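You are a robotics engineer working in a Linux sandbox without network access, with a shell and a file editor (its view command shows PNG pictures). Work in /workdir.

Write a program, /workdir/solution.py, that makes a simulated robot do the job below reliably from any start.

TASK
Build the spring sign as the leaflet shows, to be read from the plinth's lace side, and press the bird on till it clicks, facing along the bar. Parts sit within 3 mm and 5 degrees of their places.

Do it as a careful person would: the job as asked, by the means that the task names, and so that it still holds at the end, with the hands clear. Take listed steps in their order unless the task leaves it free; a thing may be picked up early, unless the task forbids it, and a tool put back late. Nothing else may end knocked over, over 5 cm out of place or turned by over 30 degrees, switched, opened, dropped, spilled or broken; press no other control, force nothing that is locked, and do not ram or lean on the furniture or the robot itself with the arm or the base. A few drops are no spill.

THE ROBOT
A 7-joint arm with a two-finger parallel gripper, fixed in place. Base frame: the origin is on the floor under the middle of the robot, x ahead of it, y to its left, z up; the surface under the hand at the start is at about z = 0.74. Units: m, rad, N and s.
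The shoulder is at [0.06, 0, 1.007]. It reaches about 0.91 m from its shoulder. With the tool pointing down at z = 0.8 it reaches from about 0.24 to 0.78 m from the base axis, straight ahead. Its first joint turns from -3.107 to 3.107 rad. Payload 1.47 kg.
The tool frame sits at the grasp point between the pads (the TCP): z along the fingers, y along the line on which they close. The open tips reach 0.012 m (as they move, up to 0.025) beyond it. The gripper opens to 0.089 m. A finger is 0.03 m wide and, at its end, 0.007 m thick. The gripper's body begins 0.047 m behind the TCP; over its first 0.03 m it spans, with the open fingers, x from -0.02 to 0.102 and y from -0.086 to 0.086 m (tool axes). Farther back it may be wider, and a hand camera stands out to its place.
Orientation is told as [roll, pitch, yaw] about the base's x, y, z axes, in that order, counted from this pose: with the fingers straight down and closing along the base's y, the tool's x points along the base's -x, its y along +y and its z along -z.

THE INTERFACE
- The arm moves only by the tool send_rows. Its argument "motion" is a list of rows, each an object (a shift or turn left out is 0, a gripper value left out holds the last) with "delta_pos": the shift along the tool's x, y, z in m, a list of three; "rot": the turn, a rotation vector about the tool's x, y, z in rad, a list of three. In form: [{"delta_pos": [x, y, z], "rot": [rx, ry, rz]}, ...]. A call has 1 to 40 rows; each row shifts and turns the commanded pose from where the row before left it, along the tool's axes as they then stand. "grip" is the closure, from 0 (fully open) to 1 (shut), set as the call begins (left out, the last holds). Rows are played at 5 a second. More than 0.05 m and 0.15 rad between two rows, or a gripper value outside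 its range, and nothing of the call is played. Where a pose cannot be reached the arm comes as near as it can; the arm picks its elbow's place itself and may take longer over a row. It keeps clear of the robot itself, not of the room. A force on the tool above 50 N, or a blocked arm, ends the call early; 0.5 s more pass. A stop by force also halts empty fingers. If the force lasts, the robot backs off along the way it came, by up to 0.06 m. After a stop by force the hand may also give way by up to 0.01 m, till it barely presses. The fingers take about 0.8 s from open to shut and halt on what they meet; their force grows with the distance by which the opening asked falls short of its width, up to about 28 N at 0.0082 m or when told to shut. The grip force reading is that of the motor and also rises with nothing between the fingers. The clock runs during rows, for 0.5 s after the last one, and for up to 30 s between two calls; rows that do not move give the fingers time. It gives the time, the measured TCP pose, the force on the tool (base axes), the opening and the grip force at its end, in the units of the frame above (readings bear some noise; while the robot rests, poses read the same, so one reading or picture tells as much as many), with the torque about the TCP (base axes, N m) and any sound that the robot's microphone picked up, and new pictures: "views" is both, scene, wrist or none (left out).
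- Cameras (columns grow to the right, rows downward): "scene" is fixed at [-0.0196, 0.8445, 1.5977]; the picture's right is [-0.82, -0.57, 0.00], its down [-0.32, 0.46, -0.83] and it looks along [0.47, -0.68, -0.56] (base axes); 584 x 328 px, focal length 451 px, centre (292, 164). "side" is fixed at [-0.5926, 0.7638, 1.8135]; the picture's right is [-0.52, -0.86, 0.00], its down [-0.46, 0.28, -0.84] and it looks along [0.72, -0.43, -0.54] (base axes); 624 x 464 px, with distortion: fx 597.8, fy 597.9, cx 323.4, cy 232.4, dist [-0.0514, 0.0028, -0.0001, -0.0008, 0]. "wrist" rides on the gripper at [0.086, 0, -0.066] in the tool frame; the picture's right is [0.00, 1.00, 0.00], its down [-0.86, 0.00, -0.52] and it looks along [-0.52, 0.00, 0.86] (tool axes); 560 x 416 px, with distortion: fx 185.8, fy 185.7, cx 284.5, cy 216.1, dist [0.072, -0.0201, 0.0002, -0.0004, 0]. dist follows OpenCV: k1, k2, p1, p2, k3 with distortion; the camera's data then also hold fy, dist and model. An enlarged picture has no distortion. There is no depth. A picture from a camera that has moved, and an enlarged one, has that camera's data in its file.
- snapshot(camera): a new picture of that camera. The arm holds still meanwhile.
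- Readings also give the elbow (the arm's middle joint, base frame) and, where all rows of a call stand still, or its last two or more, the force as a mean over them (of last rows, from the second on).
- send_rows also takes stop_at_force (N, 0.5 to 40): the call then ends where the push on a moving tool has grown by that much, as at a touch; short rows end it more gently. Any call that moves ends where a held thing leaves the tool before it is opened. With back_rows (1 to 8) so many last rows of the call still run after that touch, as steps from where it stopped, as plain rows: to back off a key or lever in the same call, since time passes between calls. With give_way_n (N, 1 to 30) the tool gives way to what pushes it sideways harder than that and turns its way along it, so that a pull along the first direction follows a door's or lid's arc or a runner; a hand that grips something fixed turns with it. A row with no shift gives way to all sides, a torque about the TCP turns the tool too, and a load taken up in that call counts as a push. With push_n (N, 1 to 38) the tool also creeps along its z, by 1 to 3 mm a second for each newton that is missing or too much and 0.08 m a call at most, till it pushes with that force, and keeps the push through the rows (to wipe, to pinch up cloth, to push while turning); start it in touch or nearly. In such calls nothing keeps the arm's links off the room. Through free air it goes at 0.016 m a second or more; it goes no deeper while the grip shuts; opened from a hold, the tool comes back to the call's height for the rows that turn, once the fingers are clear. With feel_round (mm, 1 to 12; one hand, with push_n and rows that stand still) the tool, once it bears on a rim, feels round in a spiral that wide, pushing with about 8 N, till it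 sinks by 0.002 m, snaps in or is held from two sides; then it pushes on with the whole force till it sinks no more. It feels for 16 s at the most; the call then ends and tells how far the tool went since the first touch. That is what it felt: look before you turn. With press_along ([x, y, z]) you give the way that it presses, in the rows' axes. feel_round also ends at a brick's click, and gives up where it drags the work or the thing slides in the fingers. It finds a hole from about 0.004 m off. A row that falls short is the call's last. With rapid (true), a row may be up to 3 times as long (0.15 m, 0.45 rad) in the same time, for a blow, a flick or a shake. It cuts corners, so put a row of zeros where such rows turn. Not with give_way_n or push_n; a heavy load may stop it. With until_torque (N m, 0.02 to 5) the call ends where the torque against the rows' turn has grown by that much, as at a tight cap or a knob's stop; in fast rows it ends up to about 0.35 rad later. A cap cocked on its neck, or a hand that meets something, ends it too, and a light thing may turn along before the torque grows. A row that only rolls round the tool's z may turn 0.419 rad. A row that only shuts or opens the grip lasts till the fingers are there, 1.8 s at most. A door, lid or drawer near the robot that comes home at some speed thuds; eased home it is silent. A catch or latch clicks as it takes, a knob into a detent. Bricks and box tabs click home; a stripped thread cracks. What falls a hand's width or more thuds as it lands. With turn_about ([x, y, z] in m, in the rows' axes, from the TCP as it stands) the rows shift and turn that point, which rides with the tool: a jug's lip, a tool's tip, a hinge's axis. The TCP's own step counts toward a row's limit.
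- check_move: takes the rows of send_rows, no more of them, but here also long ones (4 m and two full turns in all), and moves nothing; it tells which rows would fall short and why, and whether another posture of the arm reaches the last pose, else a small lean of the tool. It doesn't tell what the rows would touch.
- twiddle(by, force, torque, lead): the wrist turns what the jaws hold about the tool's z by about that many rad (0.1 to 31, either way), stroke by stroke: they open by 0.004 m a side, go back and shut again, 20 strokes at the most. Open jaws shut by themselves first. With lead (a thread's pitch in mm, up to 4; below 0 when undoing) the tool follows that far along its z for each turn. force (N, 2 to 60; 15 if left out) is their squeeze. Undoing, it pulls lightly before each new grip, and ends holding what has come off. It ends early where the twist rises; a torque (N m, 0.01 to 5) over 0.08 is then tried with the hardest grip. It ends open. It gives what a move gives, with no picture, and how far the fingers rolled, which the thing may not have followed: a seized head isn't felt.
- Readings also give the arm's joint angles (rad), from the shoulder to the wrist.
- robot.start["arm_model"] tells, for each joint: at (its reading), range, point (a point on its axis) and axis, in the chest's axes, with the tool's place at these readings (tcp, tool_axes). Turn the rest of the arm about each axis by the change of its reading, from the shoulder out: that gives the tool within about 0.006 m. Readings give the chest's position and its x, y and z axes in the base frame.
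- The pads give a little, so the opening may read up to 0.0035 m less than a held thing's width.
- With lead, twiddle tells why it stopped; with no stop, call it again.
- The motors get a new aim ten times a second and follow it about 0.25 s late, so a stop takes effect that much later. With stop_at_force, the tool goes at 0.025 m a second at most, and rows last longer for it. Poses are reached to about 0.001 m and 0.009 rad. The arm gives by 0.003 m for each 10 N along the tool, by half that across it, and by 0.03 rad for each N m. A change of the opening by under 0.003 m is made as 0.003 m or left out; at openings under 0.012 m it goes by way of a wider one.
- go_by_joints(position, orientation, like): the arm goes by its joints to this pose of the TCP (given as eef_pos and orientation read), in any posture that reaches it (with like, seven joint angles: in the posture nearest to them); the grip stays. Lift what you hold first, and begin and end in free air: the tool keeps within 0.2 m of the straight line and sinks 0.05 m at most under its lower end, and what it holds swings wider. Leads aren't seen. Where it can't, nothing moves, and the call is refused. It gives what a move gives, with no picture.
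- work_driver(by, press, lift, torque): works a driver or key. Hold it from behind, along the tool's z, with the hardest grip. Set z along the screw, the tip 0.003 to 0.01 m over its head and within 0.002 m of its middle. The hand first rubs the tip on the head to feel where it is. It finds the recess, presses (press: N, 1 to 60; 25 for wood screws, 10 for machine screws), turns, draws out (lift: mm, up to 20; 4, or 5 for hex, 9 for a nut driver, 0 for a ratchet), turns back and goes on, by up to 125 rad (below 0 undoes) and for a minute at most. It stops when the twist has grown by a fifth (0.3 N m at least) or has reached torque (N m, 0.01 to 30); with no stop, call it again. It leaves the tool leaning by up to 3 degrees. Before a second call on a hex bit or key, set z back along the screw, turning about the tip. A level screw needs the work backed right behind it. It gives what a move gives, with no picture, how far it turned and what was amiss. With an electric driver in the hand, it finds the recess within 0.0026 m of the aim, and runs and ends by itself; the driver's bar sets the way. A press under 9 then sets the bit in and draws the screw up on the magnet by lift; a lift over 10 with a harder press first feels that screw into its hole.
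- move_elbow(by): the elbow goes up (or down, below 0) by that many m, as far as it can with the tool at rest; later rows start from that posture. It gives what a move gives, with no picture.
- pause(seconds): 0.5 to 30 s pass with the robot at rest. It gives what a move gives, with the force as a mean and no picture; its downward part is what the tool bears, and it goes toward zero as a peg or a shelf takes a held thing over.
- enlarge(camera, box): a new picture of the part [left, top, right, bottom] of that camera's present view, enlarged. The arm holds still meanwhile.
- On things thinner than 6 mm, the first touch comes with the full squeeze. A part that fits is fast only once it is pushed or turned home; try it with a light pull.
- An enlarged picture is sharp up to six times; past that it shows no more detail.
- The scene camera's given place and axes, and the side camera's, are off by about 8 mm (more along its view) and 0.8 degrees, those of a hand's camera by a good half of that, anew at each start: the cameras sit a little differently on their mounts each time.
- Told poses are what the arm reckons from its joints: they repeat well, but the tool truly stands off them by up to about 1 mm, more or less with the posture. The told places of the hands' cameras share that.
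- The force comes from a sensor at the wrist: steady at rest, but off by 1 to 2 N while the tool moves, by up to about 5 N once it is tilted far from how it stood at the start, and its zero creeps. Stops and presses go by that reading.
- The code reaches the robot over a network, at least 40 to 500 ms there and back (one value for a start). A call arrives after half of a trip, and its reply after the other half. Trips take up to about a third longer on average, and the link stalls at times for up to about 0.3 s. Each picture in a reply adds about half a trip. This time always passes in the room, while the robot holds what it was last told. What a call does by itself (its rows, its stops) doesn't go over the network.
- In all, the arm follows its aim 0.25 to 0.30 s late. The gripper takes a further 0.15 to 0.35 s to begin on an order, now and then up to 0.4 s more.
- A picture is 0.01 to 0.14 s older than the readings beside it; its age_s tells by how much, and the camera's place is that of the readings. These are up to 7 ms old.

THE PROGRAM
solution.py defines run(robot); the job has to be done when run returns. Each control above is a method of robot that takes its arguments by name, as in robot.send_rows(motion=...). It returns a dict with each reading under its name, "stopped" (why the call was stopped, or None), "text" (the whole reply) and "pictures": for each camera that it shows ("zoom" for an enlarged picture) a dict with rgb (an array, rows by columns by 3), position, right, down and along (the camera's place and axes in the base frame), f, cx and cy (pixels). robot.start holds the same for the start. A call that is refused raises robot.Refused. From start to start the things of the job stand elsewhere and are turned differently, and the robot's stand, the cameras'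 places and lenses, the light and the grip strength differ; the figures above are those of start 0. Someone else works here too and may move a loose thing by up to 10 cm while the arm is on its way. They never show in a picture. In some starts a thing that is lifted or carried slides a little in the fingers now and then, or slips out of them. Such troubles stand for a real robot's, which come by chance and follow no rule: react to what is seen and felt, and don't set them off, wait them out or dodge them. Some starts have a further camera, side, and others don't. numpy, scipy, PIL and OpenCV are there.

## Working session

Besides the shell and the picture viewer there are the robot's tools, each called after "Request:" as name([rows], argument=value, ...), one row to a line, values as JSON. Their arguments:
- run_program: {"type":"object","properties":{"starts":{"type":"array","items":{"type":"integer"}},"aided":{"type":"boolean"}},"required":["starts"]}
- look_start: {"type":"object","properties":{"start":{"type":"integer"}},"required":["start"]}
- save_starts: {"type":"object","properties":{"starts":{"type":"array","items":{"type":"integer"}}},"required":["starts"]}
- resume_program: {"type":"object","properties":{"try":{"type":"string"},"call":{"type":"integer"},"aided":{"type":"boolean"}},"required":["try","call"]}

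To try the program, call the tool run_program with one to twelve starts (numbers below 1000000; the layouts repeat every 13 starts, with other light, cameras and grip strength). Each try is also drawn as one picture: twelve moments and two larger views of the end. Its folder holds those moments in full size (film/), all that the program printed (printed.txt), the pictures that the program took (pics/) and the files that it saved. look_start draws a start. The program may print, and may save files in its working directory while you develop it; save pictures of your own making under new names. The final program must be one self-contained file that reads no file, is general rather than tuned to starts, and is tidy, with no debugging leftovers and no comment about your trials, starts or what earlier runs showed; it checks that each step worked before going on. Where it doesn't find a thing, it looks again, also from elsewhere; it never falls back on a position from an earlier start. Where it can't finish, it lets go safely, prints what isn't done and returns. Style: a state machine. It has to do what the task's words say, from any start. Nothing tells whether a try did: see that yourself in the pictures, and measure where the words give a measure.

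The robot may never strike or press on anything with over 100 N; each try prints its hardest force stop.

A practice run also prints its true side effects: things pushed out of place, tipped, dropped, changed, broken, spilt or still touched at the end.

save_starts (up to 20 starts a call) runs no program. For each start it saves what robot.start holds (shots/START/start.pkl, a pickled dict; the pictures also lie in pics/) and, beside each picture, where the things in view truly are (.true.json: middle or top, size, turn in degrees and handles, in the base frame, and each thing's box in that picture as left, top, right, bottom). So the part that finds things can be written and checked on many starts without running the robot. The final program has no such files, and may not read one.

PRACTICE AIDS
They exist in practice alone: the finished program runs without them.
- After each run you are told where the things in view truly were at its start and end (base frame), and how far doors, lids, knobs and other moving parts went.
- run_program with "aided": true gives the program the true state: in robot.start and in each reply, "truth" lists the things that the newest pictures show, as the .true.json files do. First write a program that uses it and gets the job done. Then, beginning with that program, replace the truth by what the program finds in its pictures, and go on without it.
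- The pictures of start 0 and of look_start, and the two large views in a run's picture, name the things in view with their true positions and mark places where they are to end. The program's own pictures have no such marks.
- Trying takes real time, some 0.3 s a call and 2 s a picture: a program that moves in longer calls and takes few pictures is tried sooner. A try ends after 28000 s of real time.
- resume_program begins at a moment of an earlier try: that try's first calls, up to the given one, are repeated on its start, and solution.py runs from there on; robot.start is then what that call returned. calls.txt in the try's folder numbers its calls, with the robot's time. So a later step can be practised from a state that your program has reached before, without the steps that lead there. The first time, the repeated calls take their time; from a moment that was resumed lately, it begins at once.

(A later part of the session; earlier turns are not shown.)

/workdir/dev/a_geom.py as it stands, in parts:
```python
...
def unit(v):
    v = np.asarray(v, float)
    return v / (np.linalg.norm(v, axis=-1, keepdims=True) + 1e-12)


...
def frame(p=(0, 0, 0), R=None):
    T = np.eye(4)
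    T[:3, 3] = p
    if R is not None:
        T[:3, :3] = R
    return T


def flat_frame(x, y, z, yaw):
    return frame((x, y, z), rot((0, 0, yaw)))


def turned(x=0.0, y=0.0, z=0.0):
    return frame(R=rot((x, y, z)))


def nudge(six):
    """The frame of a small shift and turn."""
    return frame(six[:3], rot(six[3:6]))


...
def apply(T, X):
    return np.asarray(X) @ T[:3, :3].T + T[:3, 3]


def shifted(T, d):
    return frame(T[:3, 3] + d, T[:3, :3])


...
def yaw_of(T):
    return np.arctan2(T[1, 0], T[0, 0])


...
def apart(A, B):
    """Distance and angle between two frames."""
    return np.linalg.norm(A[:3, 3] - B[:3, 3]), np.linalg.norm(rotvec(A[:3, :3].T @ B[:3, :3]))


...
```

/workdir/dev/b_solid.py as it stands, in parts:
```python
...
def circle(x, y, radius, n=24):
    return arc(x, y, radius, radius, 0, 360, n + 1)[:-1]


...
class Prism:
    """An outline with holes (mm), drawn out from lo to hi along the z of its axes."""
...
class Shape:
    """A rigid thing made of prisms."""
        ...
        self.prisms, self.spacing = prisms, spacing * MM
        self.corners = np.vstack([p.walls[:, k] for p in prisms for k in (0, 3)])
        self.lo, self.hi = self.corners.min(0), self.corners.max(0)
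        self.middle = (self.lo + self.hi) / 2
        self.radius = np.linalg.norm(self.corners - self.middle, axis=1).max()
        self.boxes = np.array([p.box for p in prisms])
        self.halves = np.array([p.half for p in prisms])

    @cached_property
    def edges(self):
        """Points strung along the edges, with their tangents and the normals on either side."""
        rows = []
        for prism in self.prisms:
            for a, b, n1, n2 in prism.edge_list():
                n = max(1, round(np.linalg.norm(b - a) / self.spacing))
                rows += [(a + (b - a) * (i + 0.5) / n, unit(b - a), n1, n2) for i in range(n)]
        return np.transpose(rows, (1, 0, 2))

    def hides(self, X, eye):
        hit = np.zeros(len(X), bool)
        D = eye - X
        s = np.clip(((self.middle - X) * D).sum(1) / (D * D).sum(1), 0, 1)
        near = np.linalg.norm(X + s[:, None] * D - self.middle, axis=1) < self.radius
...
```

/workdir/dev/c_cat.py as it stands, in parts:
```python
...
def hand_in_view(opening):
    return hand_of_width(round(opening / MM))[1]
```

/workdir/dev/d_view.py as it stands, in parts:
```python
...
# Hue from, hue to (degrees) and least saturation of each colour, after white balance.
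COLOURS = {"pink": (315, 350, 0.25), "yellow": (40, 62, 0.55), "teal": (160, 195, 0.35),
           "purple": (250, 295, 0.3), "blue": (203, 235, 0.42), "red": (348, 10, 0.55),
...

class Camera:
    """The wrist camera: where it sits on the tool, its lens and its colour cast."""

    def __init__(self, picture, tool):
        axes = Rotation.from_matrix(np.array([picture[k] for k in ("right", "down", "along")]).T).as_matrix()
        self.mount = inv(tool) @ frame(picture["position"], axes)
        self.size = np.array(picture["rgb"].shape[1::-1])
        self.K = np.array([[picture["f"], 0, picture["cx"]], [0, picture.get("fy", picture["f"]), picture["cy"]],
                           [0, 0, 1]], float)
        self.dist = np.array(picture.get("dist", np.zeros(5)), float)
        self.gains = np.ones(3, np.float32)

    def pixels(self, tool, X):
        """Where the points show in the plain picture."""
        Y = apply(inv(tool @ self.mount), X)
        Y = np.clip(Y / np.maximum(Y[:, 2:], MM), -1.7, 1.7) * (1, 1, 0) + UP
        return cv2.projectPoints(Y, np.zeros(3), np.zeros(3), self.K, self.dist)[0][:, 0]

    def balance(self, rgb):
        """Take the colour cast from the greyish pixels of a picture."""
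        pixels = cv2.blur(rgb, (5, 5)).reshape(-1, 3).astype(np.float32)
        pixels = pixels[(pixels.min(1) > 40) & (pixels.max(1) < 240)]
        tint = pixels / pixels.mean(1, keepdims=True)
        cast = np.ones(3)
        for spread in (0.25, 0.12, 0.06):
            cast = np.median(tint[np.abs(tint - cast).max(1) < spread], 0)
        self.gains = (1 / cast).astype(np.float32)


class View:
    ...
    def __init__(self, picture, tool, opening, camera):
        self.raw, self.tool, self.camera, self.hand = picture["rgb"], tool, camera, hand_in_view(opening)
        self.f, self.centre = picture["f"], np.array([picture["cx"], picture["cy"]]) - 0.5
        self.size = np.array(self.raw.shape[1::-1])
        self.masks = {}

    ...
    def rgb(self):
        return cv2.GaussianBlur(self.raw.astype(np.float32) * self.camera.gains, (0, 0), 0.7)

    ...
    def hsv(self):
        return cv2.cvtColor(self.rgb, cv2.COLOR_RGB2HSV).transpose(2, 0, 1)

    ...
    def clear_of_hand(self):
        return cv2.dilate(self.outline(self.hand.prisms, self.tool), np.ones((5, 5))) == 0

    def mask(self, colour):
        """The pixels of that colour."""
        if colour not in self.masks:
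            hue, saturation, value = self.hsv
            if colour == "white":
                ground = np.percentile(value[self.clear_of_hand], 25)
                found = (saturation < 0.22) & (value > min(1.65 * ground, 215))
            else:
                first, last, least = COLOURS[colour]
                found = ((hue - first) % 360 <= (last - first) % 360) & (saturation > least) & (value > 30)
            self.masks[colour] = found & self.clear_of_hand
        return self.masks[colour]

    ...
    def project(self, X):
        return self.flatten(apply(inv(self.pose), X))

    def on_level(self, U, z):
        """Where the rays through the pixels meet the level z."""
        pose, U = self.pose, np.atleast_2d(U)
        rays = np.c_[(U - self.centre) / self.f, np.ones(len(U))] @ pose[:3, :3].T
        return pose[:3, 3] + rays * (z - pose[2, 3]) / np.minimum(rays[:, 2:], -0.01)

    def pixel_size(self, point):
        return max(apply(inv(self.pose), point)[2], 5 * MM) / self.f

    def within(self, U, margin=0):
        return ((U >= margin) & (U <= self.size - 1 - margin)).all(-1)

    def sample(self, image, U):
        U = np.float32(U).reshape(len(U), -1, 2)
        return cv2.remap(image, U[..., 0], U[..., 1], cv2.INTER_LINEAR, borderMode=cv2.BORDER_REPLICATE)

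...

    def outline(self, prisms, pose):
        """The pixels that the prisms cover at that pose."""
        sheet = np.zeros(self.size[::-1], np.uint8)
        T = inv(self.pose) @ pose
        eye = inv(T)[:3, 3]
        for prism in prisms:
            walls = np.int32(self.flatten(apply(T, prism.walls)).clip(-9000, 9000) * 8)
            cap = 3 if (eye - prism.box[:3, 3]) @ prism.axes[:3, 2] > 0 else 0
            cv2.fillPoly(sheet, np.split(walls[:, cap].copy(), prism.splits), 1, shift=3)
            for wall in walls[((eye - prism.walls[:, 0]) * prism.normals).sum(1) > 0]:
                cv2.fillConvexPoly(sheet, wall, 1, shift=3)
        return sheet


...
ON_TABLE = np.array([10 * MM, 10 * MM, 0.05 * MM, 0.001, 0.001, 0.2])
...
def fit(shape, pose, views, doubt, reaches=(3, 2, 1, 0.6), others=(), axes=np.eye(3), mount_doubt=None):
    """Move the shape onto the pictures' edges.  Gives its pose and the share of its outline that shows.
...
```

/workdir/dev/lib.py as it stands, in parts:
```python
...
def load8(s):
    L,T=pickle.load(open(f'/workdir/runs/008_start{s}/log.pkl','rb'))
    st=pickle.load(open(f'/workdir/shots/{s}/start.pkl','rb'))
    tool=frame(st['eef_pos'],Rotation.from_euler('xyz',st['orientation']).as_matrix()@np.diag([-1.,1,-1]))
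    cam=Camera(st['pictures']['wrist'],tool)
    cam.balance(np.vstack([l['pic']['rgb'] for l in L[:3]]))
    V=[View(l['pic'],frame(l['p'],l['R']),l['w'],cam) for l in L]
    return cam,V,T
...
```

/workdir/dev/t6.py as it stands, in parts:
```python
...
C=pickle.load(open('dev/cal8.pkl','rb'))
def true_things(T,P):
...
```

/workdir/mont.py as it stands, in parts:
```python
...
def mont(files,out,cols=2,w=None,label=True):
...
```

View /workdir/v/a.png

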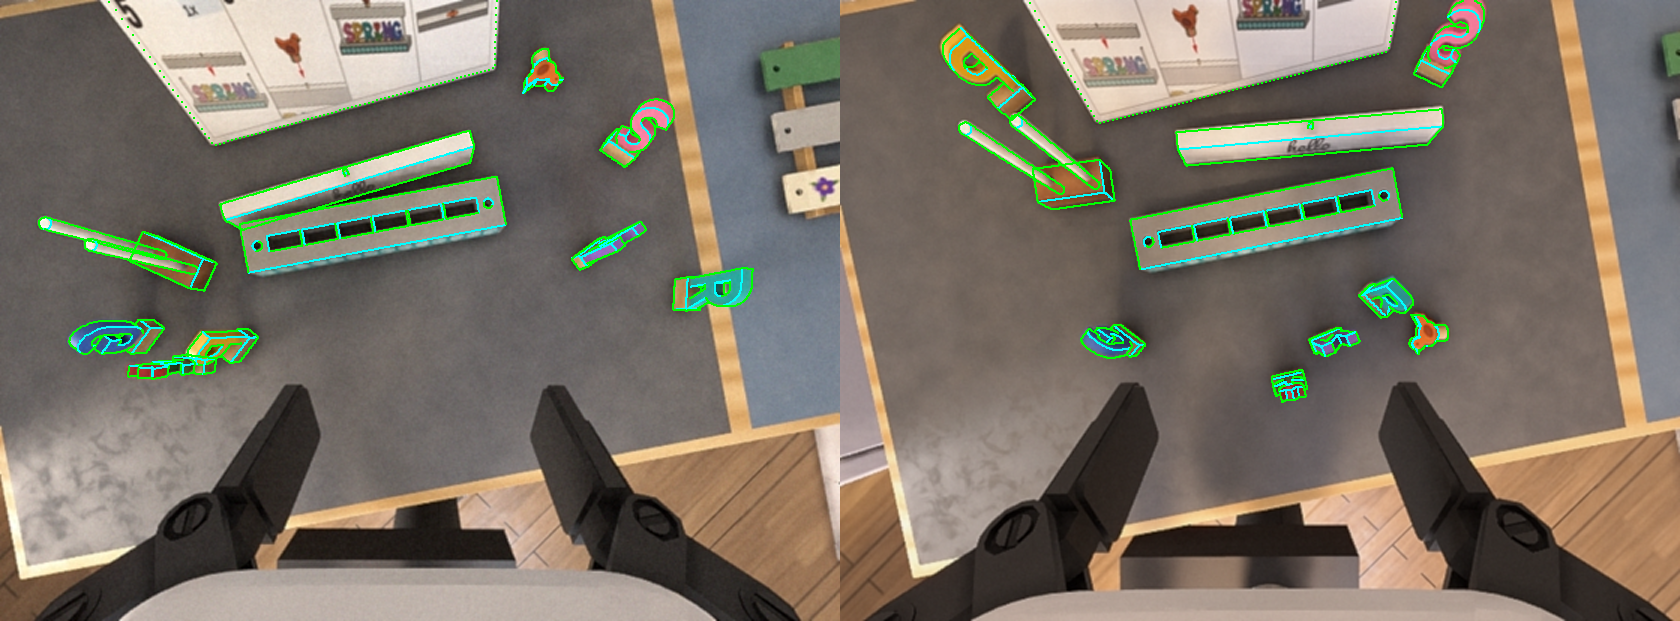

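```bash
cd /workdir && python3 - <<'E'
import re
s=open('dev/d_view.py').read()
a=s.index('COLOURS = {');b=s.index('class Camera')
s=s[:a]+'''COLOURS = {"pink": (315, 352, 0.22), "yellow": (39, 62, 0.52), "teal": (162, 198, 0.35),
           "purple": (248, 295, 0.25), "blue": (210, 238, 0.42), "red": (352, 12, 0.45),
           "green": (80, 150, 0.28), "orange": (8, 33, 0.55), "brown": (16, 31, 0.42)}


'''+s[b:]
s=s.replace('''        self.raw, self.tool, self.camera, self.hand = picture["rgb"], tool, camera, hand_in_view(opening)
''','''        self.raw, self.tool, self.opening, self.camera = picture["rgb"], tool, opening, camera
        self.hand = hand_in_view(opening)
''')
s=s.replace('''        return cv2.dilate(self.outline(self.hand.prisms, self.tool), np.ones((5, 5))) == 0
''','''        return cv2.dilate(self.outline(self.hand.prisms, self.tool), np.ones((3, 3))) == 0
''')
s=s.replace("value > min(1.65 * ground, 215)","value > min(1.6 * ground, 200)").replace("found = (saturation < 0.22)","found = (saturation < 0.18)")
open('dev/d_view.py','w').write(s)
E
cat > dev/e_find.py <<'E'
# ---------------------------------------------------------------- finding things

class Thing:
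    """Something on the table: its shape, the ways it can rest, and where it was last seen."""

    def __init__(self, name, shape, colours, rests=(np.eye(4),), likenesses=(np.eye(4),)):
        self.name, self.shape, self.rests = name, shape, rests
        self.likenesses = likenesses    # turns that leave it looking the same
        self.painted = {c: [p for p in shape.prisms if p.colour == c] for c in colours}
        painted = [p.box[:3, 3] for prisms in self.painted.values() for p in prisms]
        self.heart = np.mean(painted, 0) if painted else shape.middle
        self.pose = None

    @property
    def body(self):
        return self.shape, self.pose

    def resting(self, rest, yaw, spot, level):
        """Its pose at rest on the level, with its heart over the spot."""
        pose = turned(z=yaw) @ rest
        lowest = apply(pose, self.shape.corners)[:, 2].min()
        return shifted(pose, np.r_[spot[:2] - apply(pose, self.heart)[:2], level - lowest])


class Window(View):
    """A small square out of a view, round a point, with the pixels of some colours marked."""

    SIZE = 110

    def __init__(self, view, point, radius, colours, others):
        middle = view.project(point)
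        stretch = np.sqrt(1 + ((middle - view.centre) ** 2).sum() / view.f ** 2)
        scale = self.SIZE / 2 * view.pixel_size(point) / (radius * stretch)
        corner = self.SIZE / 2 - scale * middle
        cx, cy = corner + scale * view.centre + 0.5
        blank = np.zeros((self.SIZE, self.SIZE, 3), np.uint8)
        super().__init__({"rgb": blank, "f": view.f * scale, "cx": cx, "cy": cy}, view.tool, view.opening, view.camera)

        def cut(mask):
            return cv2.warpAffine(np.float32(mask), np.c_[scale * np.eye(2), corner], (self.SIZE, self.SIZE)) > 0.5

        self.usable = cut(view.clear_of_hand)
        self.masks = {colour: cut(view.mask(colour)) for colour in colours}
        self.untaken = self.usable & ~self.covered(others)
        self.trust = np.where(self.untaken, 1.0, 0.4) * self.usable
        self.ring = np.ones((2 * int(np.clip(7 * MM / self.pixel_size(point), 2, 7)) + 1,) * 2, np.uint8)


def likeness(thing, pose, windows):
    """How well the thing's outline at that pose matches the coloured pixels, from 0 to 1."""
    hit = miss = 0.0
    for window in windows:
        for colour, prisms in thing.painted.items():
            inside, mask = window.outline(prisms, pose), window.mask(colour)
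            around = cv2.dilate(inside, window.ring) > inside
            hit += window.trust[(inside > 0) & mask].sum()
            miss += window.trust[(inside > 0) & ~mask].sum() + np.count_nonzero(around & mask & window.untaken)
    return hit / (hit + miss + 30)


def centred(thing, pose, windows):
    """The pose, shifted so that its outline's centre falls on that of the coloured pixels."""
    prisms, shifts = sum(thing.painted.values(), []), []
    for window in windows:
        inside = window.outline(prisms, pose)
        near = cv2.dilate(inside, window.ring, iterations=3) > 0
        mask = np.any([window.mask(colour) for colour in thing.painted], 0)
        a, b = (cv2.moments(np.uint8(m & window.untaken), True) for m in (inside > 0, mask & near))
        if min(a["m00"], b["m00"]) > 20:
            ends = window.on_level([(m["m10"] / m["m00"], m["m01"] / m["m00"]) for m in (a, b)],
                                   apply(pose, thing.heart)[2])
            shifts.append(ends[1] - ends[0])
    return shifted(pose, np.median(shifts, 0)) if shifts else pose


def climb(thing, pose, windows, steps, moves):
    """Shift and turn the pose, in ever smaller steps, for as long as its likeness grows."""
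    best = likeness(thing, pose, windows)
    for step in steps:
        for _ in range(12):
            before = best
            for move in moves:
                for sign in (1, -1):
                    pivot = frame(apply(pose, thing.heart))
                    trial = pivot @ nudge(sign * step * move) @ inv(pivot) @ pose
                    score = likeness(thing, trial, windows)
                    if score > best:
                        best, pose = score, trial
                        break
            if best == before:
                break
    return best, pose


def on_table(point):
    return point[0] > 0.2 and np.hypot(point[0], point[1]) < 1.08 and abs(point[1]) < 0.7


def seeds(thing, rest, views, others, level):
    """The likeliest points for the thing's heart, from the blobs of its colours."""
    height = apply(thing.resting(rest, 0, np.zeros(2), level), thing.heart)[2]
    least = 0.25 * min(np.prod(np.sort(2 * p.half)[:2]) for p in sum(thing.painted.values(), []))
    masks = [np.uint8(np.any([v.mask(c) for c in thing.painted], 0) & ~v.covered(others)) for v in views]
    points = []
    for view, mask in zip(views, masks):
        _, _, stats, centres = cv2.connectedComponentsWithStats(cv2.morphologyEx(mask, cv2.MORPH_CLOSE, np.ones((3, 3))))
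        for area, point in zip(stats[1:, 4], view.on_level(centres[1:], height)):
            if on_table(point) and least < area * view.pixel_size(point) ** 2 < 8 * thing.shape.radius ** 2:
                points.append(point)

    def backing(point):
        total = 0.0
        for view, mask in zip(views, masks):
            (u, v), r = view.project(point), 0.3 * thing.shape.radius / view.pixel_size(point)
            patch = mask[max(int(v - r), 0):max(int(v + r) + 1, 0), max(int(u - r), 0):max(int(u + r) + 1, 0)]
            total += np.sqrt(patch.sum()) / (2 * r + 1) if view.within(np.array([u, v])) else 0.3
        return total

    chosen = []
    for point in sorted(points, key=backing, reverse=True):
        if all(np.linalg.norm(point - other) > 0.4 * thing.shape.radius for other in chosen):
            chosen.append(point)
    return chosen[:4]


def windows_at(thing, point, views, others):
    return [Window(view, point, 1.25 * thing.shape.radius + 12 * MM, thing.painted, others)
            for view in views if view.within(view.project(point), -0.6 * thing.shape.radius / view.pixel_size(point))]


def search(thing, views, others, level, rests=None):
    """The poses at rest that explain the pictures, as (likeness, pose), the best first."""
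    found = []
    for rest in thing.rests if rests is None else rests:
        spread = np.linalg.norm(apply(rest, thing.shape.corners - thing.heart)[:, :2], axis=1).max()
        count = max(24, int(2 * np.pi * spread / (18 * MM)))
        for seed in seeds(thing, rest, views, others, level):
            windows = windows_at(thing, seed, views, others)
            poses = [centred(thing, thing.resting(rest, 2 * np.pi * k / count, seed, level), windows)
                     for k in range(count)]
            scores = np.array([likeness(thing, pose, windows) for pose in poses])
            peaks = np.flatnonzero((scores >= np.roll(scores, 1)) & (scores >= np.roll(scores, -1)))
            found += [(scores[k], poses[k], spread, windows) for k in peaks]
    ranked = []
    for _, pose, spread, windows in sorted(found, key=lambda entry: -entry[0])[:6]:
        moves = np.eye(6)[[0, 1, 5]] * [[1], [1], [1 / spread]]
        ranked.append(climb(thing, pose, windows, np.array([4, 2, 1]) * max(0.7 * MM, spread / 80), moves))
    return sorted(ranked, key=lambda entry: -entry[0])


def same_pose(thing, a, b, distance, angle):
    for turn in thing.likenesses:
        gap = apart(a @ frame(thing.heart), b @ turn @ frame(thing.heart))
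        if gap[0] < distance and gap[1] < angle:
            return True
    return False


def find_plinth(views, level):
    """The plinth's top, by matching its pattern of slots to each view laid flat."""
    cell, origin = 3 * MM, np.array([0.15, -0.7])
    grid = np.stack(np.meshgrid(np.arange(300), np.arange(467)), -1) * cell + origin
    points = np.c_[grid.reshape(-1, 2), np.full(grid.size // 2, level + PLINTH_TOP)]
    pattern = np.full((141, 141), 0.35, np.float32)
    for k, loop in enumerate(PLINTH.prisms[0].loops):
        cv2.fillPoly(pattern, [np.int32((loop / cell + 70) * 8)], float(k == 0), shift=3)
    pattern, best = cv2.GaussianBlur(pattern[56:85, 8:133], (0, 0), 0.8), (0.0, None, None)
    for view in views:
        U = view.project(points).reshape(grid.shape)
        flat = view.sample(np.log(view.rgb.mean(2) + 10), U)
        flat[~view.within(U)] = np.median(flat)
        for yaw in range(-180, 0, 2):
            spin = cv2.getRotationMatrix2D((150, 233), yaw, 1) + [[0, 0, 100], [0, 0, 17]]
            spun = cv2.warpAffine(flat, spin, (500, 500), borderValue=float(np.median(flat[::9, ::9])))
            _, score, _, corner = cv2.minMaxLoc(cv2.matchTemplate(spun, pattern, cv2.TM_CCOEFF_NORMED))
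            if score > best[0]:
                x, y = cv2.invertAffineTransform(spin) @ (corner[0] + 62, corner[1] + 14, 1) * cell + origin
                best = score, flat_frame(x, y, level, yaw * DEG), view
    return best


def lace_share(pose, views):
    """How much of the plinth's face at -y is lace, in the views that face it; None if none does."""
    X = apply(pose, np.array([(x, -33, z) for x in range(-165, 166, 3) for z in range(6, 28, 3)]) * MM)
    shares = []
    for view in views:
        U = view.project(X)
        if unit(apply(inv(pose), view.pose[:3, 3]))[1] < -0.3 and view.within(U).mean() > 0.7:
            hue, saturation, _ = view.sample(view.hsv.transpose(1, 2, 0), U[view.within(U)])[:, 0].T
            shares.append(np.mean((hue > 160) & (hue < 205) & (saturation > 0.15)))
    return max(shares, default=None)


E
python3 - <<'E'
s=open('/workdir/dev/d_view.py').read()
s=s.replace('''    def outline(self, prisms, pose):''','''    def covered(self, bodies):
        """The pixels that the things (shape and pose) cover."""
        sheet = np.zeros(self.size[::-1], np.uint8)
        for shape, pose in bodies:
            sheet |= self.outline(shape.hull.prisms, pose)
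        return cv2.dilate(sheet, np.ones((3, 3))) > 0

    def outline(self, prisms, pose):''')
open('/workdir/dev/d_view.py','w').write(s)
s=open('/workdir/dev/b_solid.py').read()
s=s.replace('''    @cached_property
    def edges(self):''','''    @cached_property
    def hull(self):
        """The same thing with its holes filled."""
        return Shape([Prism([p.loops[0] / MM], p.lo / MM, p.hi / MM, p.colour, p.axes) for p in self.prisms])

    @cached_property
    def edges(self):''')
open('/workdir/dev/b_solid.py','w').write(s)
E
cat > dev/t7.py <<'E'
__name__='x'
exec(open('/workdir/dev/t6.py').read())
HALF=[np.eye(4),turned(z=np.pi)]
def things():
    lr=[np.eye(4),turned(x=93.6*DEG),turned(x=-93.6*DEG),turned(y=90*DEG),turned(y=-90*DEG)]
    o=[Thing('leaflet',LEAFLET,['white']),Thing('bar',BAR,['white'],likenesses=HALF)]
    o+=[Thing(n,s,[p.colour for p in s.prisms[:-1]],lr,HALF if n=='tulip' else HALF[:1]) for n,s in LETTERS.items()]
    return o+[Thing('holder',HOLDER,['brown'],likenesses=HALF),Thing('bird',BIRD,['orange'],[np.eye(4),turned(x=99*DEG),turned(x=-99*DEG)])]
for s in map(int,sys.argv[1:]):
    cam,V,T=load8(s);P=C[s][1];th=true_things(T,P);t0=time.time()
    sc,p,v=find_plinth(V[:3],.74);p2,sup=fit(PLINTH,p,[v],ON_TABLE*[1,1,200,1,1,1],(6,4,3,2))
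    print(s,'plinth %.2f'%sc,(p2[:3,3]-P[:3,3])*1e3,'%.1f'%(yaw_of(p2)/DEG),'sup %.2f'%sup,end=' ')
    cam.mount=C[s][0];print('lace',lace_share(P,V[:9]),lace_share(P@HALF[1],V[:9]),round(time.time()-t0,1))
    for v in V: v.__dict__.pop('clear_of_hand',0)
    others=[(PLINTH,P)];line=''
    for t in things():
        t0=time.time();r=search(t,V[:3],others,.74)
        if not r: line+=f' | {t.name} NONE';continue
        rival=max([a for a,p in r if not same_pose(t,r[0][1],p,.02,.6)],default=0)
        e=min((apart(th[t.name][1]@frame(t.heart),r[0][1]@k@frame(t.heart)) for k in t.likenesses),key=lambda e:e[1]) if t.name in th else (0,0)
        line+=' | %s %.2f/%.2f %.0fmm %.0fd %.0fs'%(t.name,r[0][0],rival,e[0]*1e3,e[1]/DEG,time.time()-t0)
        others.append((t.shape,r[0][1]))
    print(line)
E
export OMP_NUM_THREADS=1; (python3 dev/t7.py 1 2 3 4 6 > v/o1.txt 2>&1 &  python3 dev/t7.py 7 8 9 10 11 12 > v/o2.txt 2>&1; wait); cat v/o1.txt v/o2.txt
```

```text
1 plinth 0.83 [-0.444 -0.914 -0.625] -78.5 sup 1.00 lace 0.9943693693693694 None 0.9
 | leaflet 0.86/0.84 814mm 108d 0s | bar 0.80/0.62 2mm 0d 0s | S 0.82/0.78 1mm 5d 0s | P 0.77/0.67 3mm 1d 0s | R 0.87/0.83 1mm 0d 0s | tulip 0.63/0.41 1mm 1d 0s | N 0.90/0.85 1mm 1d 0s | G 0.83/0.81 0mm 1d 0s | holder 0.67/0.27 1mm 1d 0s | bird 0.77/0.70 2mm 0d 0s
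2 plinth 0.79 [-4.201 -0.878 -3.509] -79.3 sup 1.00 lace 0.9954954954954955 None 0.8
 | leaflet 0.80/0.75 575mm 103d 0s | bar 0.75/0.62 596mm 83d 0s | S 0.87/0.82 1mm 1d 0s | P 0.87/0.69 1mm 1d 0s | R 0.87/0.80 1mm 3d 0s | tulip 0.61/0.47 2mm 3d 0s | N 0.87/0.87 1mm 2d 0s | G 0.76/0.74 1mm 6d 0s | holder 0.69/0.00 2mm 2d 0s | bird 0.81/0.75 1mm 1d 0s
3 plinth 0.87 [3.451 2.805 7.112] -79.6 sup 1.00 lace 0.990990990990991 None 0.8
 | leaflet 0.85/0.85 818mm 102d 0s | bar 0.65/0.56 105mm 16d 0s | S 0.86/0.84 3mm 2d 0s | P 0.81/0.70 1mm 0d 0s | R 0.89/0.81 2mm 0d 0s | tulip 0.61/0.48 1mm 1d 0s | N 0.88/0.86 2mm 2d 0s | G 0.77/0.76 3mm 7d 0s | holder 0.73/0.29 1mm 3d 0s | bird 0.72/0.72 3mm 175d 0s
4 plinth 0.81 [-1.871  3.124  0.213] -79.6 sup 0.99 lace 0.9774774774774775 None 0.8
 | leaflet 0.84/0.82 564mm 99d 0s | bar 0.62/0.62 1mm 0d 0s | S 0.88/0.83 2mm 2d 1s | P 0.77/0.63 0mm 1d 0s | R 0.86/0.83 0mm 1d 0s | tulip 0.49/0.47 2mm 6d 0s | N 0.88/0.84 1mm 1d 0s | G 0.86/0.84 0mm 2d 0s | holder 0.65/0.30 2mm 2d 0s | bird 0.89/0.83 1mm 2d 0s
6 plinth 0.79 [-5.983  5.07  -4.795] -79.1 sup 0.99 lace 0.9740990990990991 None 0.8
 | leaflet 0.83/0.81 817mm 107d 0s | bar 0.69/0.61 5mm 1d 0s | S 0.90/0.84 1mm 3d 1s | P 0.81/0.65 2mm 5d 0s | R 0.89/0.81 1mm 2d 0s | tulip 0.53/0.48 2mm 2d 0s | N 0.86/0.83 1mm 0d 0s | G 0.83/0.82 2mm 5d 0s | holder 0.75/0.72 2mm 1d 0s | bird 0.81/0.76 2mm 7d 0s
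7 plinth 0.81 [ 0.652  0.497 -8.405] -79.0 sup 1.00 lace 0.9740990990990991 None 0.9
 | leaflet 0.85/0.78 753mm 102d 0s | bar 0.63/0.59 2mm 0d 0s | S 0.87/0.82 2mm 3d 0s | P 0.84/0.63 2mm 1d 0s | R 0.88/0.82 1mm 0d 0s | tulip 0.59/0.48 2mm 4d 0s | N 0.88/0.83 2mm 0d 0s | G 0.77/0.74 2mm 2d 0s | holder 0.76/0.58 1mm 3d 0s | bird 0.88/0.81 1mm 1d 0s
8 plinth 0.83 [2.457 2.756 4.706] -79.0 sup 1.00 lace 0.9752252252252253 None 0.8
 | leaflet 0.79/0.77 822mm 109d 0s | bar 0.77/0.63 1mm 0d 0s | S 0.89/0.81 4mm 5d 1s | P 0.88/0.69 2mm 10d 0s | R 0.88/0.81 2mm 0d 0s | tulip 0.51/0.48 2mm 0d 0s | N 0.86/0.85 0mm 0d 0s | G 0.82/0.80 2mm 5d 0s | holder 0.75/0.30 2mm 2d 0s | bird 0.81/0.79 3mm 6d 0s
9 plinth 0.82 [ 1.272  1.945 -0.107] -79.0 sup 1.00 lace 0.9673423423423423 None 0.8
 | leaflet 0.84/0.82 860mm 99d 0s | bar 0.65/0.64 2mm 0d 0s | S 0.89/0.84 2mm 0d 0s | P 0.86/0.74 2mm 6d 0s | R 0.87/0.83 1mm 0d 0s | tulip 0.63/0.49 2mm 5d 0s | N 0.87/0.85 1mm 1d 0s | G 0.85/0.83 2mm 6d 0s | holder 0.73/0.52 2mm 1d 0s | bird 0.82/0.75 3mm 2d 0s
10 plinth 0.86 [-0.766  3.131 -0.601] -79.2 sup 1.00 lace 0.9695945945945946 None 0.8
 | leaflet 0.81/0.80 825mm 102d 0s | bar 0.67/0.60 106mm 11d 0s | S 0.89/0.85 3mm 3d 0s | P 0.89/0.74 0mm 2d 0s | R 0.84/0.77 4mm 1d 0s | tulip 0.61/0.49 1mm 0d 1s | N 0.83/0.76 2mm 0d 0s | G 0.79/0.79 1mm 177d 0s | holder 0.84/0.77 570mm 30d 0s | bird 0.81/0.77 1mm 1d 0s
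11 plinth 0.79 [ 0.147  0.702 -2.168] -79.0 sup 1.00 lace 0.9853603603603603 None 0.8
 | leaflet 0.87/0.87 918mm 114d 0s | bar 0.66/0.66 784mm 82d 0s | S 0.86/0.85 2mm 178d 0s | P 0.80/0.68 1mm 2d 0s | R 0.88/0.81 0mm 6d 0s | tulip 0.60/0.40 1mm 3d 0s | N 0.88/0.87 2mm 2d 0s | G 0.81/0.78 3mm 2d 0s | holder 0.72/0.56 2mm 1d 0s | bird 0.80/0.75 1mm 1d 0s
12 plinth 0.84 [ 2.875  2.17  -1.337] -78.5 sup 1.00 lace 0.9887387387387387 None 0.8
 | leaflet 0.82/0.78 744mm 90d 0s | bar 0.62/0.59 5mm 0d 0s | S 0.86/0.84 2mm 2d 0s | P 0.88/0.74 2mm 2d 0s | R 0.90/0.84 2mm 0d 0s | tulip 0.51/0.49 1mm 1d 0s | N 0.89/0.86 1mm 0d 0s | G 0.79/0.77 2mm 5d 0s | holder 0.75/0.69 1mm 1d 0s | bird 0.74/0.68 2mm 0d 0s
```

```bash
cd /workdir && python3 - <<'E'
s=open('dev/e_find.py').read()
s=s.replace('''def on_table(point):
    return point[0] > 0.2 and np.hypot(point[0], point[1]) < 1.08 and abs(point[1]) < 0.7
''','''def on_table(point, radius, view, level):
    """Whether the point is within the robot's side of the room and has the grey table top round it."""
    U = view.project(np.c_[circle(point[0], point[1], radius + 30 * MM), np.full(24, level)])
    u, v = np.int32(U[view.within(U)]).T
    grey = (view.hsv[1][v, u] < 0.2) & ~view.mask("white")[v, u]
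    return point[0] > 0.2 and np.hypot(point[0], point[1]) < 1.1 and grey.sum() >= 0.3 * len(grey)
''')
s=s.replace('''            if on_table(point) and least < area * view.pixel_size(point) ** 2 < 8 * thing.shape.radius ** 2:
                points.append(point)
''','''            sized = least < area * view.pixel_size(point) ** 2 < 8 * thing.shape.radius ** 2
            if sized and on_table(point, thing.shape.radius, view, level):
                points.append(point)
''')
s=s.replace('''        ranked.append(climb(thing, pose, windows, np.array([4, 2, 1]) * max(0.7 * MM, spread / 80), moves))
''','''        step = max(0.7 * MM, spread / 80)
        _, pose = climb(thing, pose, windows, step * np.array([4, 2, 1]), moves)
        pose, support = fit(thing.shape, pose, views, ON_TABLE, step / MM * np.array([3, 2, 1.2]), others)
        ranked.append((likeness(thing, pose, windows) * support, pose))
''').replace("as (likeness, pose), the best first","as (score, pose), the best first")
open('dev/e_find.py','w').write(s)
E
export OMP_NUM_THREADS=1; (python3 dev/t7.py 1 2 3 4 6 > v/o1.txt 2>&1 &  python3 dev/t7.py 7 8 9 10 11 12 > v/o2.txt 2>&1; wait); cat v/o1.txt v/o2.txt | grep -v plinth
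```

```text
 | leaflet 0.16/0.15 162mm 175d 0s | bar 0.76/0.10 1mm 0d 0s | S 0.72/0.61 0mm 0d 1s | P 0.70/0.49 0mm 0d 1s | R 0.79/0.68 1mm 0d 0s | tulip 0.58/0.11 1mm 1d 0s | N 0.84/0.67 1mm 1d 0s | G 0.71/0.62 1mm 0d 1s | holder 0.58/0.05 1mm 0d 0s | bird 0.72/0.37 1mm 0d 0s
 | leaflet 0.13/0.13 693mm 76d 0s | bar 0.51/0.16 0mm 0d 0s | S 0.78/0.60 1mm 0d 1s | P 0.68/0.41 0mm 0d 1s | R 0.77/0.53 1mm 0d 1s | tulip 0.52/0.07 1mm 0d 1s | N 0.80/0.74 0mm 0d 1s | G 0.62/0.57 1mm 0d 1s | holder 0.57/0.00 0mm 0d 0s | bird 0.75/0.36 1mm 0d 0s
 | leaflet 0.66/0.19 812mm 89d 0s | bar 0.41/0.23 994mm 90d 0s | S 0.73/0.61 2mm 1d 0s | P 0.64/0.43 1mm 1d 0s | R 0.85/0.48 2mm 0d 0s | tulip 0.52/0.17 0mm 0d 1s | N 0.80/0.73 2mm 0d 0s | G 0.66/0.59 1mm 0d 1s | holder 0.55/0.07 1mm 0d 0s | bird 0.60/0.38 1mm 0d 0s
 | leaflet 0.58/0.15 730mm 85d 0s | bar 0.22/0.21 1032mm 76d 0s | S 0.83/0.64 1mm 0d 1s | P 0.68/0.33 1mm 0d 0s | R 0.79/0.54 0mm 1d 0s | tulip 0.39/0.13 1mm 2d 1s | N 0.75/0.67 0mm 1d 0s | G 0.74/0.69 0mm 1d 0s | holder 0.51/0.05 1mm 0d 0s | bird 0.77/0.39 1mm 1d 0s
 | leaflet 0.21/0.12 818mm 110d 0s | bar 0.65/0.14 2mm 0d 0s | S 0.79/0.61 1mm 0d 1s | P 0.66/0.40 2mm 0d 0s | R 0.82/0.57 1mm 0d 1s | tulip 0.45/0.16 1mm 0d 1s | N 0.71/0.66 1mm 0d 1s | G 0.74/0.68 1mm 0d 1s | holder 0.63/0.14 2mm 0d 0s | bird 0.76/0.46 1mm 0d 0s
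 | leaflet 0.65/0.13 735mm 94d 0s | bar 0.34/0.13 925mm 90d 0s | S 0.79/0.65 1mm 0d 0s | P 0.70/0.36 1mm 1d 0s | R 0.83/0.54 1mm 1d 1s | tulip 0.52/0.10 1mm 1d 1s | N 0.80/0.66 1mm 0d 0s | G 0.63/0.56 1mm 0d 0s | holder 0.67/0.03 1mm 0d 0s | bird 0.83/0.49 1mm 1d 0s
 | leaflet 0.17/0.14 795mm 103d 0s | bar 0.75/0.41 2mm 0d 0s | S 0.80/0.56 4mm 0d 1s | P 0.84/0.43 3mm 2d 0s | R 0.81/0.53 2mm 1d 1s | tulip 0.42/0.06 1mm 1d 1s | N 0.73/0.66 1mm 1d 1s | G 0.65/0.59 1mm 0d 1s | holder 0.65/0.07 2mm 0d 0s | bird 0.60/0.41 1mm 0d 0s
 | leaflet 0.62/0.19 853mm 100d 0s | bar 0.60/0.19 0mm 1d 0s | S 0.80/0.62 1mm 0d 1s | P 0.63/0.36 1mm 0d 0s | R 0.76/0.61 0mm 1d 1s | tulip 0.52/0.08 1mm 0d 1s | N 0.71/0.66 1mm 1d 0s | G 0.73/0.68 1mm 0d 0s | holder 0.60/0.05 0mm 0d 0s | bird 0.78/0.42 1mm 0d 0s
 | leaflet 0.63/0.24 812mm 97d 0s | bar 0.05/0.05 724mm 55d 0s | S 0.85/0.70 2mm 1d 1s | P 0.83/0.44 1mm 0d 0s | R 0.80/0.38 3mm 0d 0s | tulip 0.53/0.07 1mm 1d 1s | N 0.73/0.60 1mm 1d 0s | G 0.67/0.65 0mm 1d 1s | holder 0.65/0.06 1mm 0d 0s | bird 0.66/0.40 1mm 0d 0s
 | leaflet 0.07/0.06 916mm 118d 0s | bar 0.22/0.08 164mm 8d 0s | S 0.76/0.71 1mm 0d 0s | P 0.70/0.45 1mm 1d 1s | R 0.80/0.50 0mm 0d 0s | tulip 0.52/0.08 1mm 1d 1s | N 0.80/0.74 1mm 0d 0s | G 0.67/0.62 1mm 0d 0s | holder 0.58/0.05 1mm 0d 0s | bird 0.76/0.42 0mm 0d 0s
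 | leaflet 0.10/0.08 751mm 93d 0s | bar 0.26/0.05 951mm 88d 0s | S 0.75/0.66 2mm 0d 0s | P 0.70/0.42 0mm 0d 0s | R 0.87/0.56 2mm 0d 0s | tulip 0.44/0.14 1mm 1d 1s | N 0.83/0.72 1mm 0d 1s | G 0.68/0.58 1mm 1d 0s | holder 0.64/0.02 1mm 0d 0s | bird 0.71/0.35 2mm 1d 0s
```

```bash
cd /workdir && cat > dev/t8.py <<'E'
sys_argv=__import__('sys').argv;A=sys_argv[1:];del sys_argv[1:]
exec(open('/workdir/dev/t7.py').read())
ims=[]
for s in map(int,A):
    cam,V,T=load8(s);cam.mount,P=C[s];th=true_things(T,P);t=things()[0];others=[(PLINTH,P)]
    tp=th['leaflet'][1];print(apply(tp,t.heart),seeds(t,t.rests[0],V[:3],others,.74))
    W=windows_at(t,apply(tp,t.heart),V[:3],others);print(likeness(t,tp,W),fit(t.shape,tp,V[:3],ON_TABLE,(9,6,3),others)[1])
    ims+=[np.dstack([np.uint8(v.mask('white'))*255]*3) for v in V[:3]]
mont(ims,'v/a.png',3,400)
E
python3 dev/t8.py 3 10 12
```

```text
[ 0.909 -0.011  0.873] [array([0.757, 0.012, 0.872]), array([0.682, 0.091, 0.872]), array([ 0.678, -0.061,  0.872]), array([0.552, 0.579, 0.872])]
0.6277173913043478 0.8854369089659617
[0.893 0.001 0.873] [array([0.75 , 0.01 , 0.872]), array([0.555, 0.58 , 0.872]), array([0.388, 0.634, 0.872]), array([0.776, 0.576, 0.872])]
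0.7008196721311475 0.5825171015065187
[0.875 0.077 0.873] [array([0.755, 0.081, 0.872]), array([0.644, 0.082, 0.872]), array([0.558, 0.58 , 0.872]), array([0.403, 0.644, 0.872])]
0.8132337246531484 0.865814696485623
```

View /workdir/v/a.png

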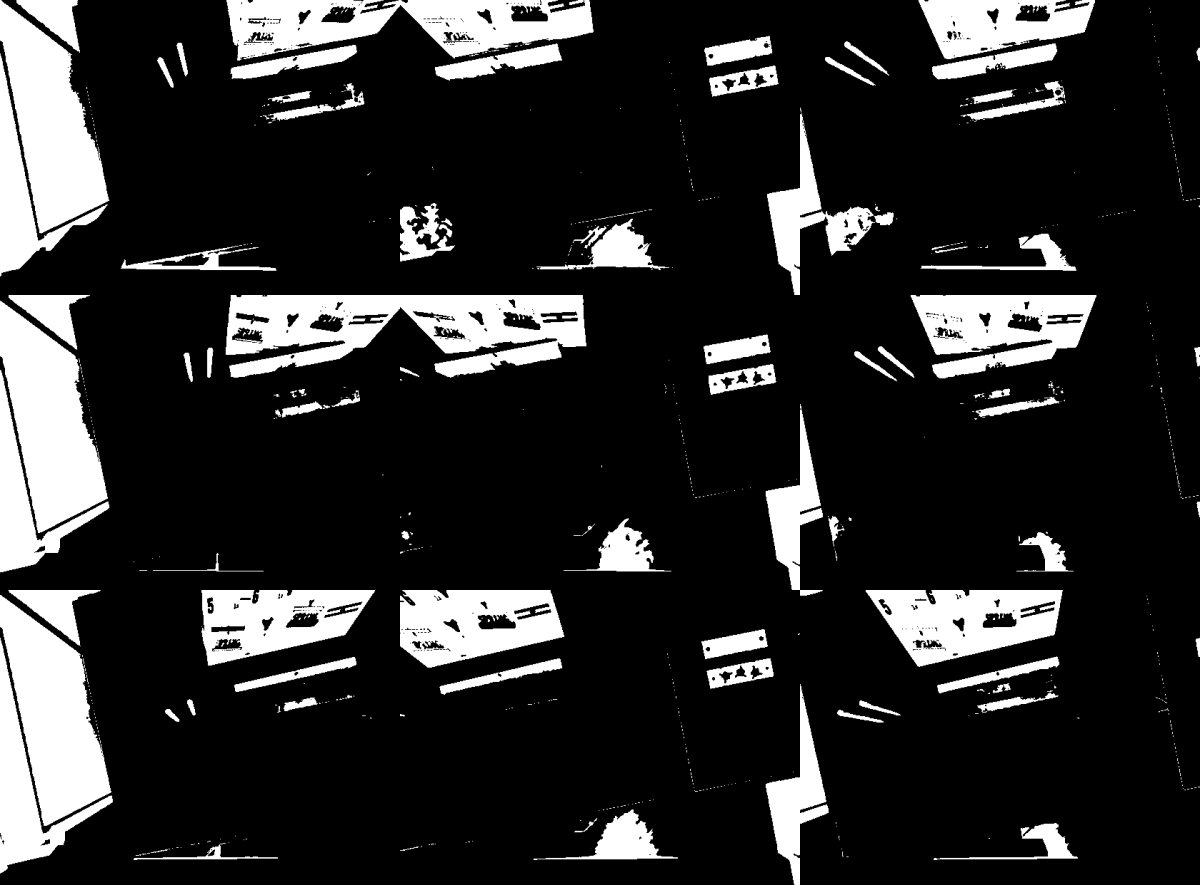

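```bash
cd /workdir && python3 - <<'E'
s=open('dev/e_find.py').read()
a=s.index('def on_table(');b=s.index('def seeds(')
s=s[:a]+'''class Table:
    """The table top: its level, and its outline as the largest grey patch of each view."""

    def __init__(self, views, level):
        self.level, points = level, []
        for view in views:
            grey = (view.hsv[1] < 0.2) & ~view.mask("white") & view.clear_of_hand
            grey = cv2.morphologyEx(np.uint8(grey), cv2.MORPH_OPEN, np.ones((7, 7)))
            patches = cv2.findContours(grey, cv2.RETR_EXTERNAL, cv2.CHAIN_APPROX_SIMPLE)[0]
            points.append(view.on_level(max(patches, key=cv2.contourArea)[:, 0], level)[:, :2])
        self.outline = cv2.convexHull(np.float32(np.vstack(points) / MM))

    def margin(self, point):
        """How far inside the edge the point lies."""
        return cv2.pointPolygonTest(self.outline, (point[0] / MM, point[1] / MM), True) * MM

    def bears(self, shape, pose):
        corners = apply(pose, shape.corners)
        feet = corners[corners[:, 2] < corners[:, 2].min() + 3 * MM]
        return all(self.margin(foot) > -20 * MM for foot in feet[::1 + len(feet) // 8])


'''+s[b:]
s=s.replace("def seeds(thing, rest, views, others, level):","def seeds(thing, rest, views, others, table):").replace("np.zeros(2), level), thing.heart)[2]\n    least","np.zeros(2), table.level), thing.heart)[2]\n    least")
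s=s.replace("if sized and on_table(point, thing.shape.radius, view, level):","if sized and table.margin(point) > -20 * MM:")
s=s.replace("def search(thing, views, others, level, rests=None):","def search(thing, views, others, table, rests=None):").replace("seeds(thing, rest, views, others, level)","seeds(thing, rest, views, others, table)")
s=s.replace("2 * np.pi * k / count, seed, level), windows)","2 * np.pi * k / count, seed, table.level), windows)")
s=s.replace("for k in peaks]\n","for k in peaks if table.bears(thing.shape, poses[k])]\n")
s=s.replace("likenesses=(np.eye(4),)):","likenesses=(np.eye(4),), heart=None):").replace("        self.heart = np.mean(painted, 0) if painted else shape.middle\n","        self.heart = np.mean(painted or [shape.middle], 0) if heart is None else np.array(heart)\n")
open('dev/e_find.py','w').write(s)
s=open('dev/t7.py').read()
s=s.replace("Thing('leaflet',LEAFLET,['white'])","Thing('leaflet',LEAFLET,['white'],heart=(0,.03,.045))").replace("others,.74)","others,tb)").replace("    others=[(PLINTH,P)];","    tb=Table(V[:3],.74);print(cv2.approxPolyDP(tb.outline,20,True)[:,0].round().tolist());others=[(PLINTH,P)];")
open('dev/t7.py','w').write(s)
E
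export OMP_NUM_THREADS=1; (python3 dev/t7.py 1 2 3 4 6 > v/o1.txt 2>&1 &  python3 dev/t7.py 7 8 9 10 11 12 > v/o2.txt 2>&1; wait); cat v/o1.txt v/o2.txt | grep -v plinth | sed 's/| S .*| holder/| holder/'
```

```text
[[919.0, 579.0], [325.0, 467.0], [203.0, 182.0], [353.0, -580.0], [971.0, -461.0], [978.0, 289.0]]
 | leaflet 0.75/0.21 3mm 1d 0s | bar 0.76/0.08 1mm 0d 0s | holder 0.58/0.05 1mm 0d 0s | bird 0.72/0.37 1mm 0d 0s
[[985.0, -361.0], [985.0, 549.0], [955.0, 683.0], [310.0, 564.0], [238.0, 523.0], [206.0, 452.0], [384.0, -472.0]]
 | leaflet 0.71/0.55 3mm 0d 0s | bar 0.51/0.11 0mm 0d 0s | holder 0.57/0.00 0mm 0d 0s | bird 0.75/0.36 1mm 0d 0s
[[962.0, -395.0], [957.0, 483.0], [921.0, 653.0], [156.0, 503.0], [352.0, -512.0]]
 | leaflet 0.68/0.64 743mm 89d 0s | bar 0.23/0.19 106mm 16d 0s | holder 0.55/0.07 1mm 0d 0s | bird 0.60/0.38 1mm 0d 1s
[[989.0, -317.0], [977.0, 436.0], [919.0, 718.0], [300.0, 602.0], [178.0, 460.0], [351.0, -437.0]]
 | leaflet 0.71/0.26 3mm 0d 0s | bar 0.57/0.11 0mm 0d 0s | holder 0.51/0.05 1mm 0d 0s | bird 0.77/0.39 1mm 1d 0s
[[987.0, -389.0], [981.0, 330.0], [916.0, 647.0], [158.0, 505.0], [348.0, -509.0]]
 | leaflet 0.70/0.17 5mm 0d 0s | bar 0.56/0.07 11mm 0d 0s | holder 0.63/0.04 2mm 0d 0s | bird 0.76/0.46 1mm 0d 0s
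[[986.0, -389.0], [987.0, 320.0], [919.0, 648.0], [172.0, 506.0], [353.0, -510.0]]
 | leaflet 0.71/0.68 3mm 0d 0s | bar 0.49/0.13 0mm 0d 0s | holder 0.67/0.05 1mm 0d 0s | bird 0.83/0.49 1mm 1d 0s
[[958.0, -396.0], [956.0, 482.0], [920.0, 653.0], [396.0, 557.0], [160.0, 483.0], [352.0, -506.0]]
 | leaflet 0.67/0.54 2mm 0d 0s | bar 0.75/0.18 2mm 0d 0s | holder 0.65/0.07 2mm 0d 0s | bird 0.60/0.41 1mm 0d 0s
[[916.0, 651.0], [156.0, 494.0], [351.0, -509.0], [972.0, -390.0], [970.0, 398.0]]
 | leaflet 0.69/0.66 3mm 1d 0s | bar 0.60/0.07 0mm 1d 0s | holder 0.60/0.04 0mm 0d 0s | bird 0.78/0.42 1mm 0d 0s
[[977.0, -397.0], [967.0, 436.0], [922.0, 652.0], [173.0, 504.0], [161.0, 452.0], [351.0, -513.0]]
 | leaflet 0.64/0.44 708mm 97d 0s | bar 0.28/0.17 105mm 11d 0s | holder 0.65/0.06 1mm 0d 0s | bird 0.66/0.40 1mm 0d 1s
[[981.0, -461.0], [976.0, 291.0], [918.0, 578.0], [179.0, 437.0], [183.0, 269.0], [351.0, -581.0]]
 | leaflet 0.70/0.19 3mm 0d 0s | bar 0.63/0.10 1mm 0d 0s | holder 0.58/0.05 1mm 0d 0s | bird 0.76/0.42 0mm 0d 0s
[[973.0, -392.0], [967.0, 420.0], [920.0, 647.0], [159.0, 504.0], [351.0, -511.0]]
 | leaflet 0.73/0.64 2mm 0d 0s | bar 0.56/0.13 1mm 0d 0s | holder 0.64/0.02 1mm 0d 0s | bird 0.71/0.35 2mm 1d 0s
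```

```bash
cd /workdir && python3 - <<'E'
s=open('dev/e_find.py').read()
a=s.index('\n    def bears(');b=s.index('def seeds(')
s=s[:a]+'\n\n'+s[b:]
s=s.replace("for k in peaks if table.bears(thing.shape, poses[k])]\n","for k in peaks\n                      if table.margin(apply(poses[k], thing.shape.middle)) > -20 * MM]\n")
s=s.replace("np.array([3, 2, 1.2])","np.array([4, 3, 2, 1.2])")
open('dev/e_find.py','w').write(s)
E
export OMP_NUM_THREADS=1; (python3 dev/t7.py 1 2 3 4 6 > v/o1.txt 2>&1 &  python3 dev/t7.py 7 8 9 10 11 12 > v/o2.txt 2>&1; wait); cat v/o1.txt v/o2.txt | grep leaflet | cut -c1-200
```

```text
 | leaflet 0.73/0.24 3mm 1d 0s | bar 0.76/0.10 1mm 0d 1s | S 0.73/0.61 0mm 0d 1s | P 0.70/0.49 0mm 0d 1s | R 0.80/0.69 1mm 0d 0s | tulip 0.58/0.11 1mm 1d 1s | N 0.84/0.67 1mm 1d 0s | G 0.71/0.62 1mm 0
 | leaflet 0.70/0.22 3mm 0d 0s | bar 0.51/0.07 0mm 0d 0s | S 0.78/0.60 1mm 0d 1s | P 0.68/0.41 0mm 0d 1s | R 0.77/0.55 1mm 0d 1s | tulip 0.52/0.07 1mm 0d 1s | N 0.80/0.74 0mm 0d 1s | G 0.62/0.57 1mm 0
 | leaflet 0.35/0.32 8mm 2d 0s | bar 0.77/0.39 1mm 0d 0s | S 0.73/0.62 2mm 1d 1s | P 0.65/0.43 1mm 1d 1s | R 0.85/0.49 2mm 0d 1s | tulip 0.52/0.17 0mm 0d 1s | N 0.80/0.73 2mm 0d 0s | G 0.66/0.60 1mm 0
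 | leaflet 0.71/0.23 3mm 0d 0s | bar 0.57/0.09 0mm 0d 0s | S 0.83/0.64 1mm 0d 1s | P 0.68/0.33 1mm 0d 0s | R 0.79/0.52 0mm 1d 0s | tulip 0.40/0.13 1mm 2d 1s | N 0.76/0.67 0mm 1d 0s | G 0.74/0.69 0mm 1
 | leaflet 0.70/0.17 5mm 0d 0s | bar 0.55/0.48 7mm 0d 0s | S 0.79/0.61 1mm 1d 1s | P 0.65/0.39 2mm 0d 1s | R 0.82/0.57 1mm 0d 1s | tulip 0.45/0.15 1mm 0d 1s | N 0.71/0.66 1mm 0d 1s | G 0.74/0.68 1mm 0
 | leaflet 0.71/0.19 3mm 0d 0s | bar 0.49/0.12 0mm 0d 1s | S 0.79/0.65 1mm 0d 0s | P 0.70/0.36 1mm 1d 1s | R 0.84/0.54 1mm 1d 1s | tulip 0.52/0.10 1mm 1d 1s | N 0.81/0.66 1mm 0d 1s | G 0.63/0.56 1mm 0
 | leaflet 0.67/0.22 2mm 0d 0s | bar 0.75/0.09 2mm 0d 0s | S 0.79/0.57 4mm 0d 1s | P 0.84/0.44 3mm 2d 0s | R 0.81/0.53 2mm 1d 1s | tulip 0.42/0.06 1mm 1d 1s | N 0.73/0.65 1mm 1d 1s | G 0.65/0.59 1mm 0
 | leaflet 0.69/0.23 3mm 1d 0s | bar 0.60/0.14 0mm 1d 0s | S 0.79/0.61 1mm 0d 1s | P 0.64/0.38 1mm 0d 0s | R 0.76/0.60 0mm 1d 1s | tulip 0.52/0.09 1mm 0d 1s | N 0.71/0.67 1mm 1d 0s | G 0.73/0.67 1mm 0
 | leaflet 0.44/0.41 48mm 7d 0s | bar 0.37/0.11 659mm 90d 1s | S 0.85/0.70 2mm 1d 1s | P 0.83/0.46 1mm 0d 0s | R 0.80/0.41 3mm 0d 0s | tulip 0.53/0.08 1mm 1d 1s | N 0.74/0.60 1mm 1d 0s | G 0.67/0.66 0
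 | leaflet 0.70/0.18 3mm 0d 0s | bar 0.63/0.09 1mm 0d 0s | S 0.75/0.72 1mm 0d 1s | P 0.70/0.47 1mm 1d 1s | R 0.80/0.49 0mm 0d 0s | tulip 0.52/0.08 1mm 1d 1s | N 0.80/0.74 1mm 0d 0s | G 0.67/0.61 1mm 0
 | leaflet 0.71/0.18 2mm 0d 0s | bar 0.56/0.09 1mm 0d 0s | S 0.75/0.65 2mm 0d 1s | P 0.70/0.42 0mm 0d 0s | R 0.87/0.54 2mm 0d 0s | tulip 0.44/0.14 1mm 1d 1s | N 0.83/0.72 1mm 0d 1s | G 0.68/0.58 1mm 0
```

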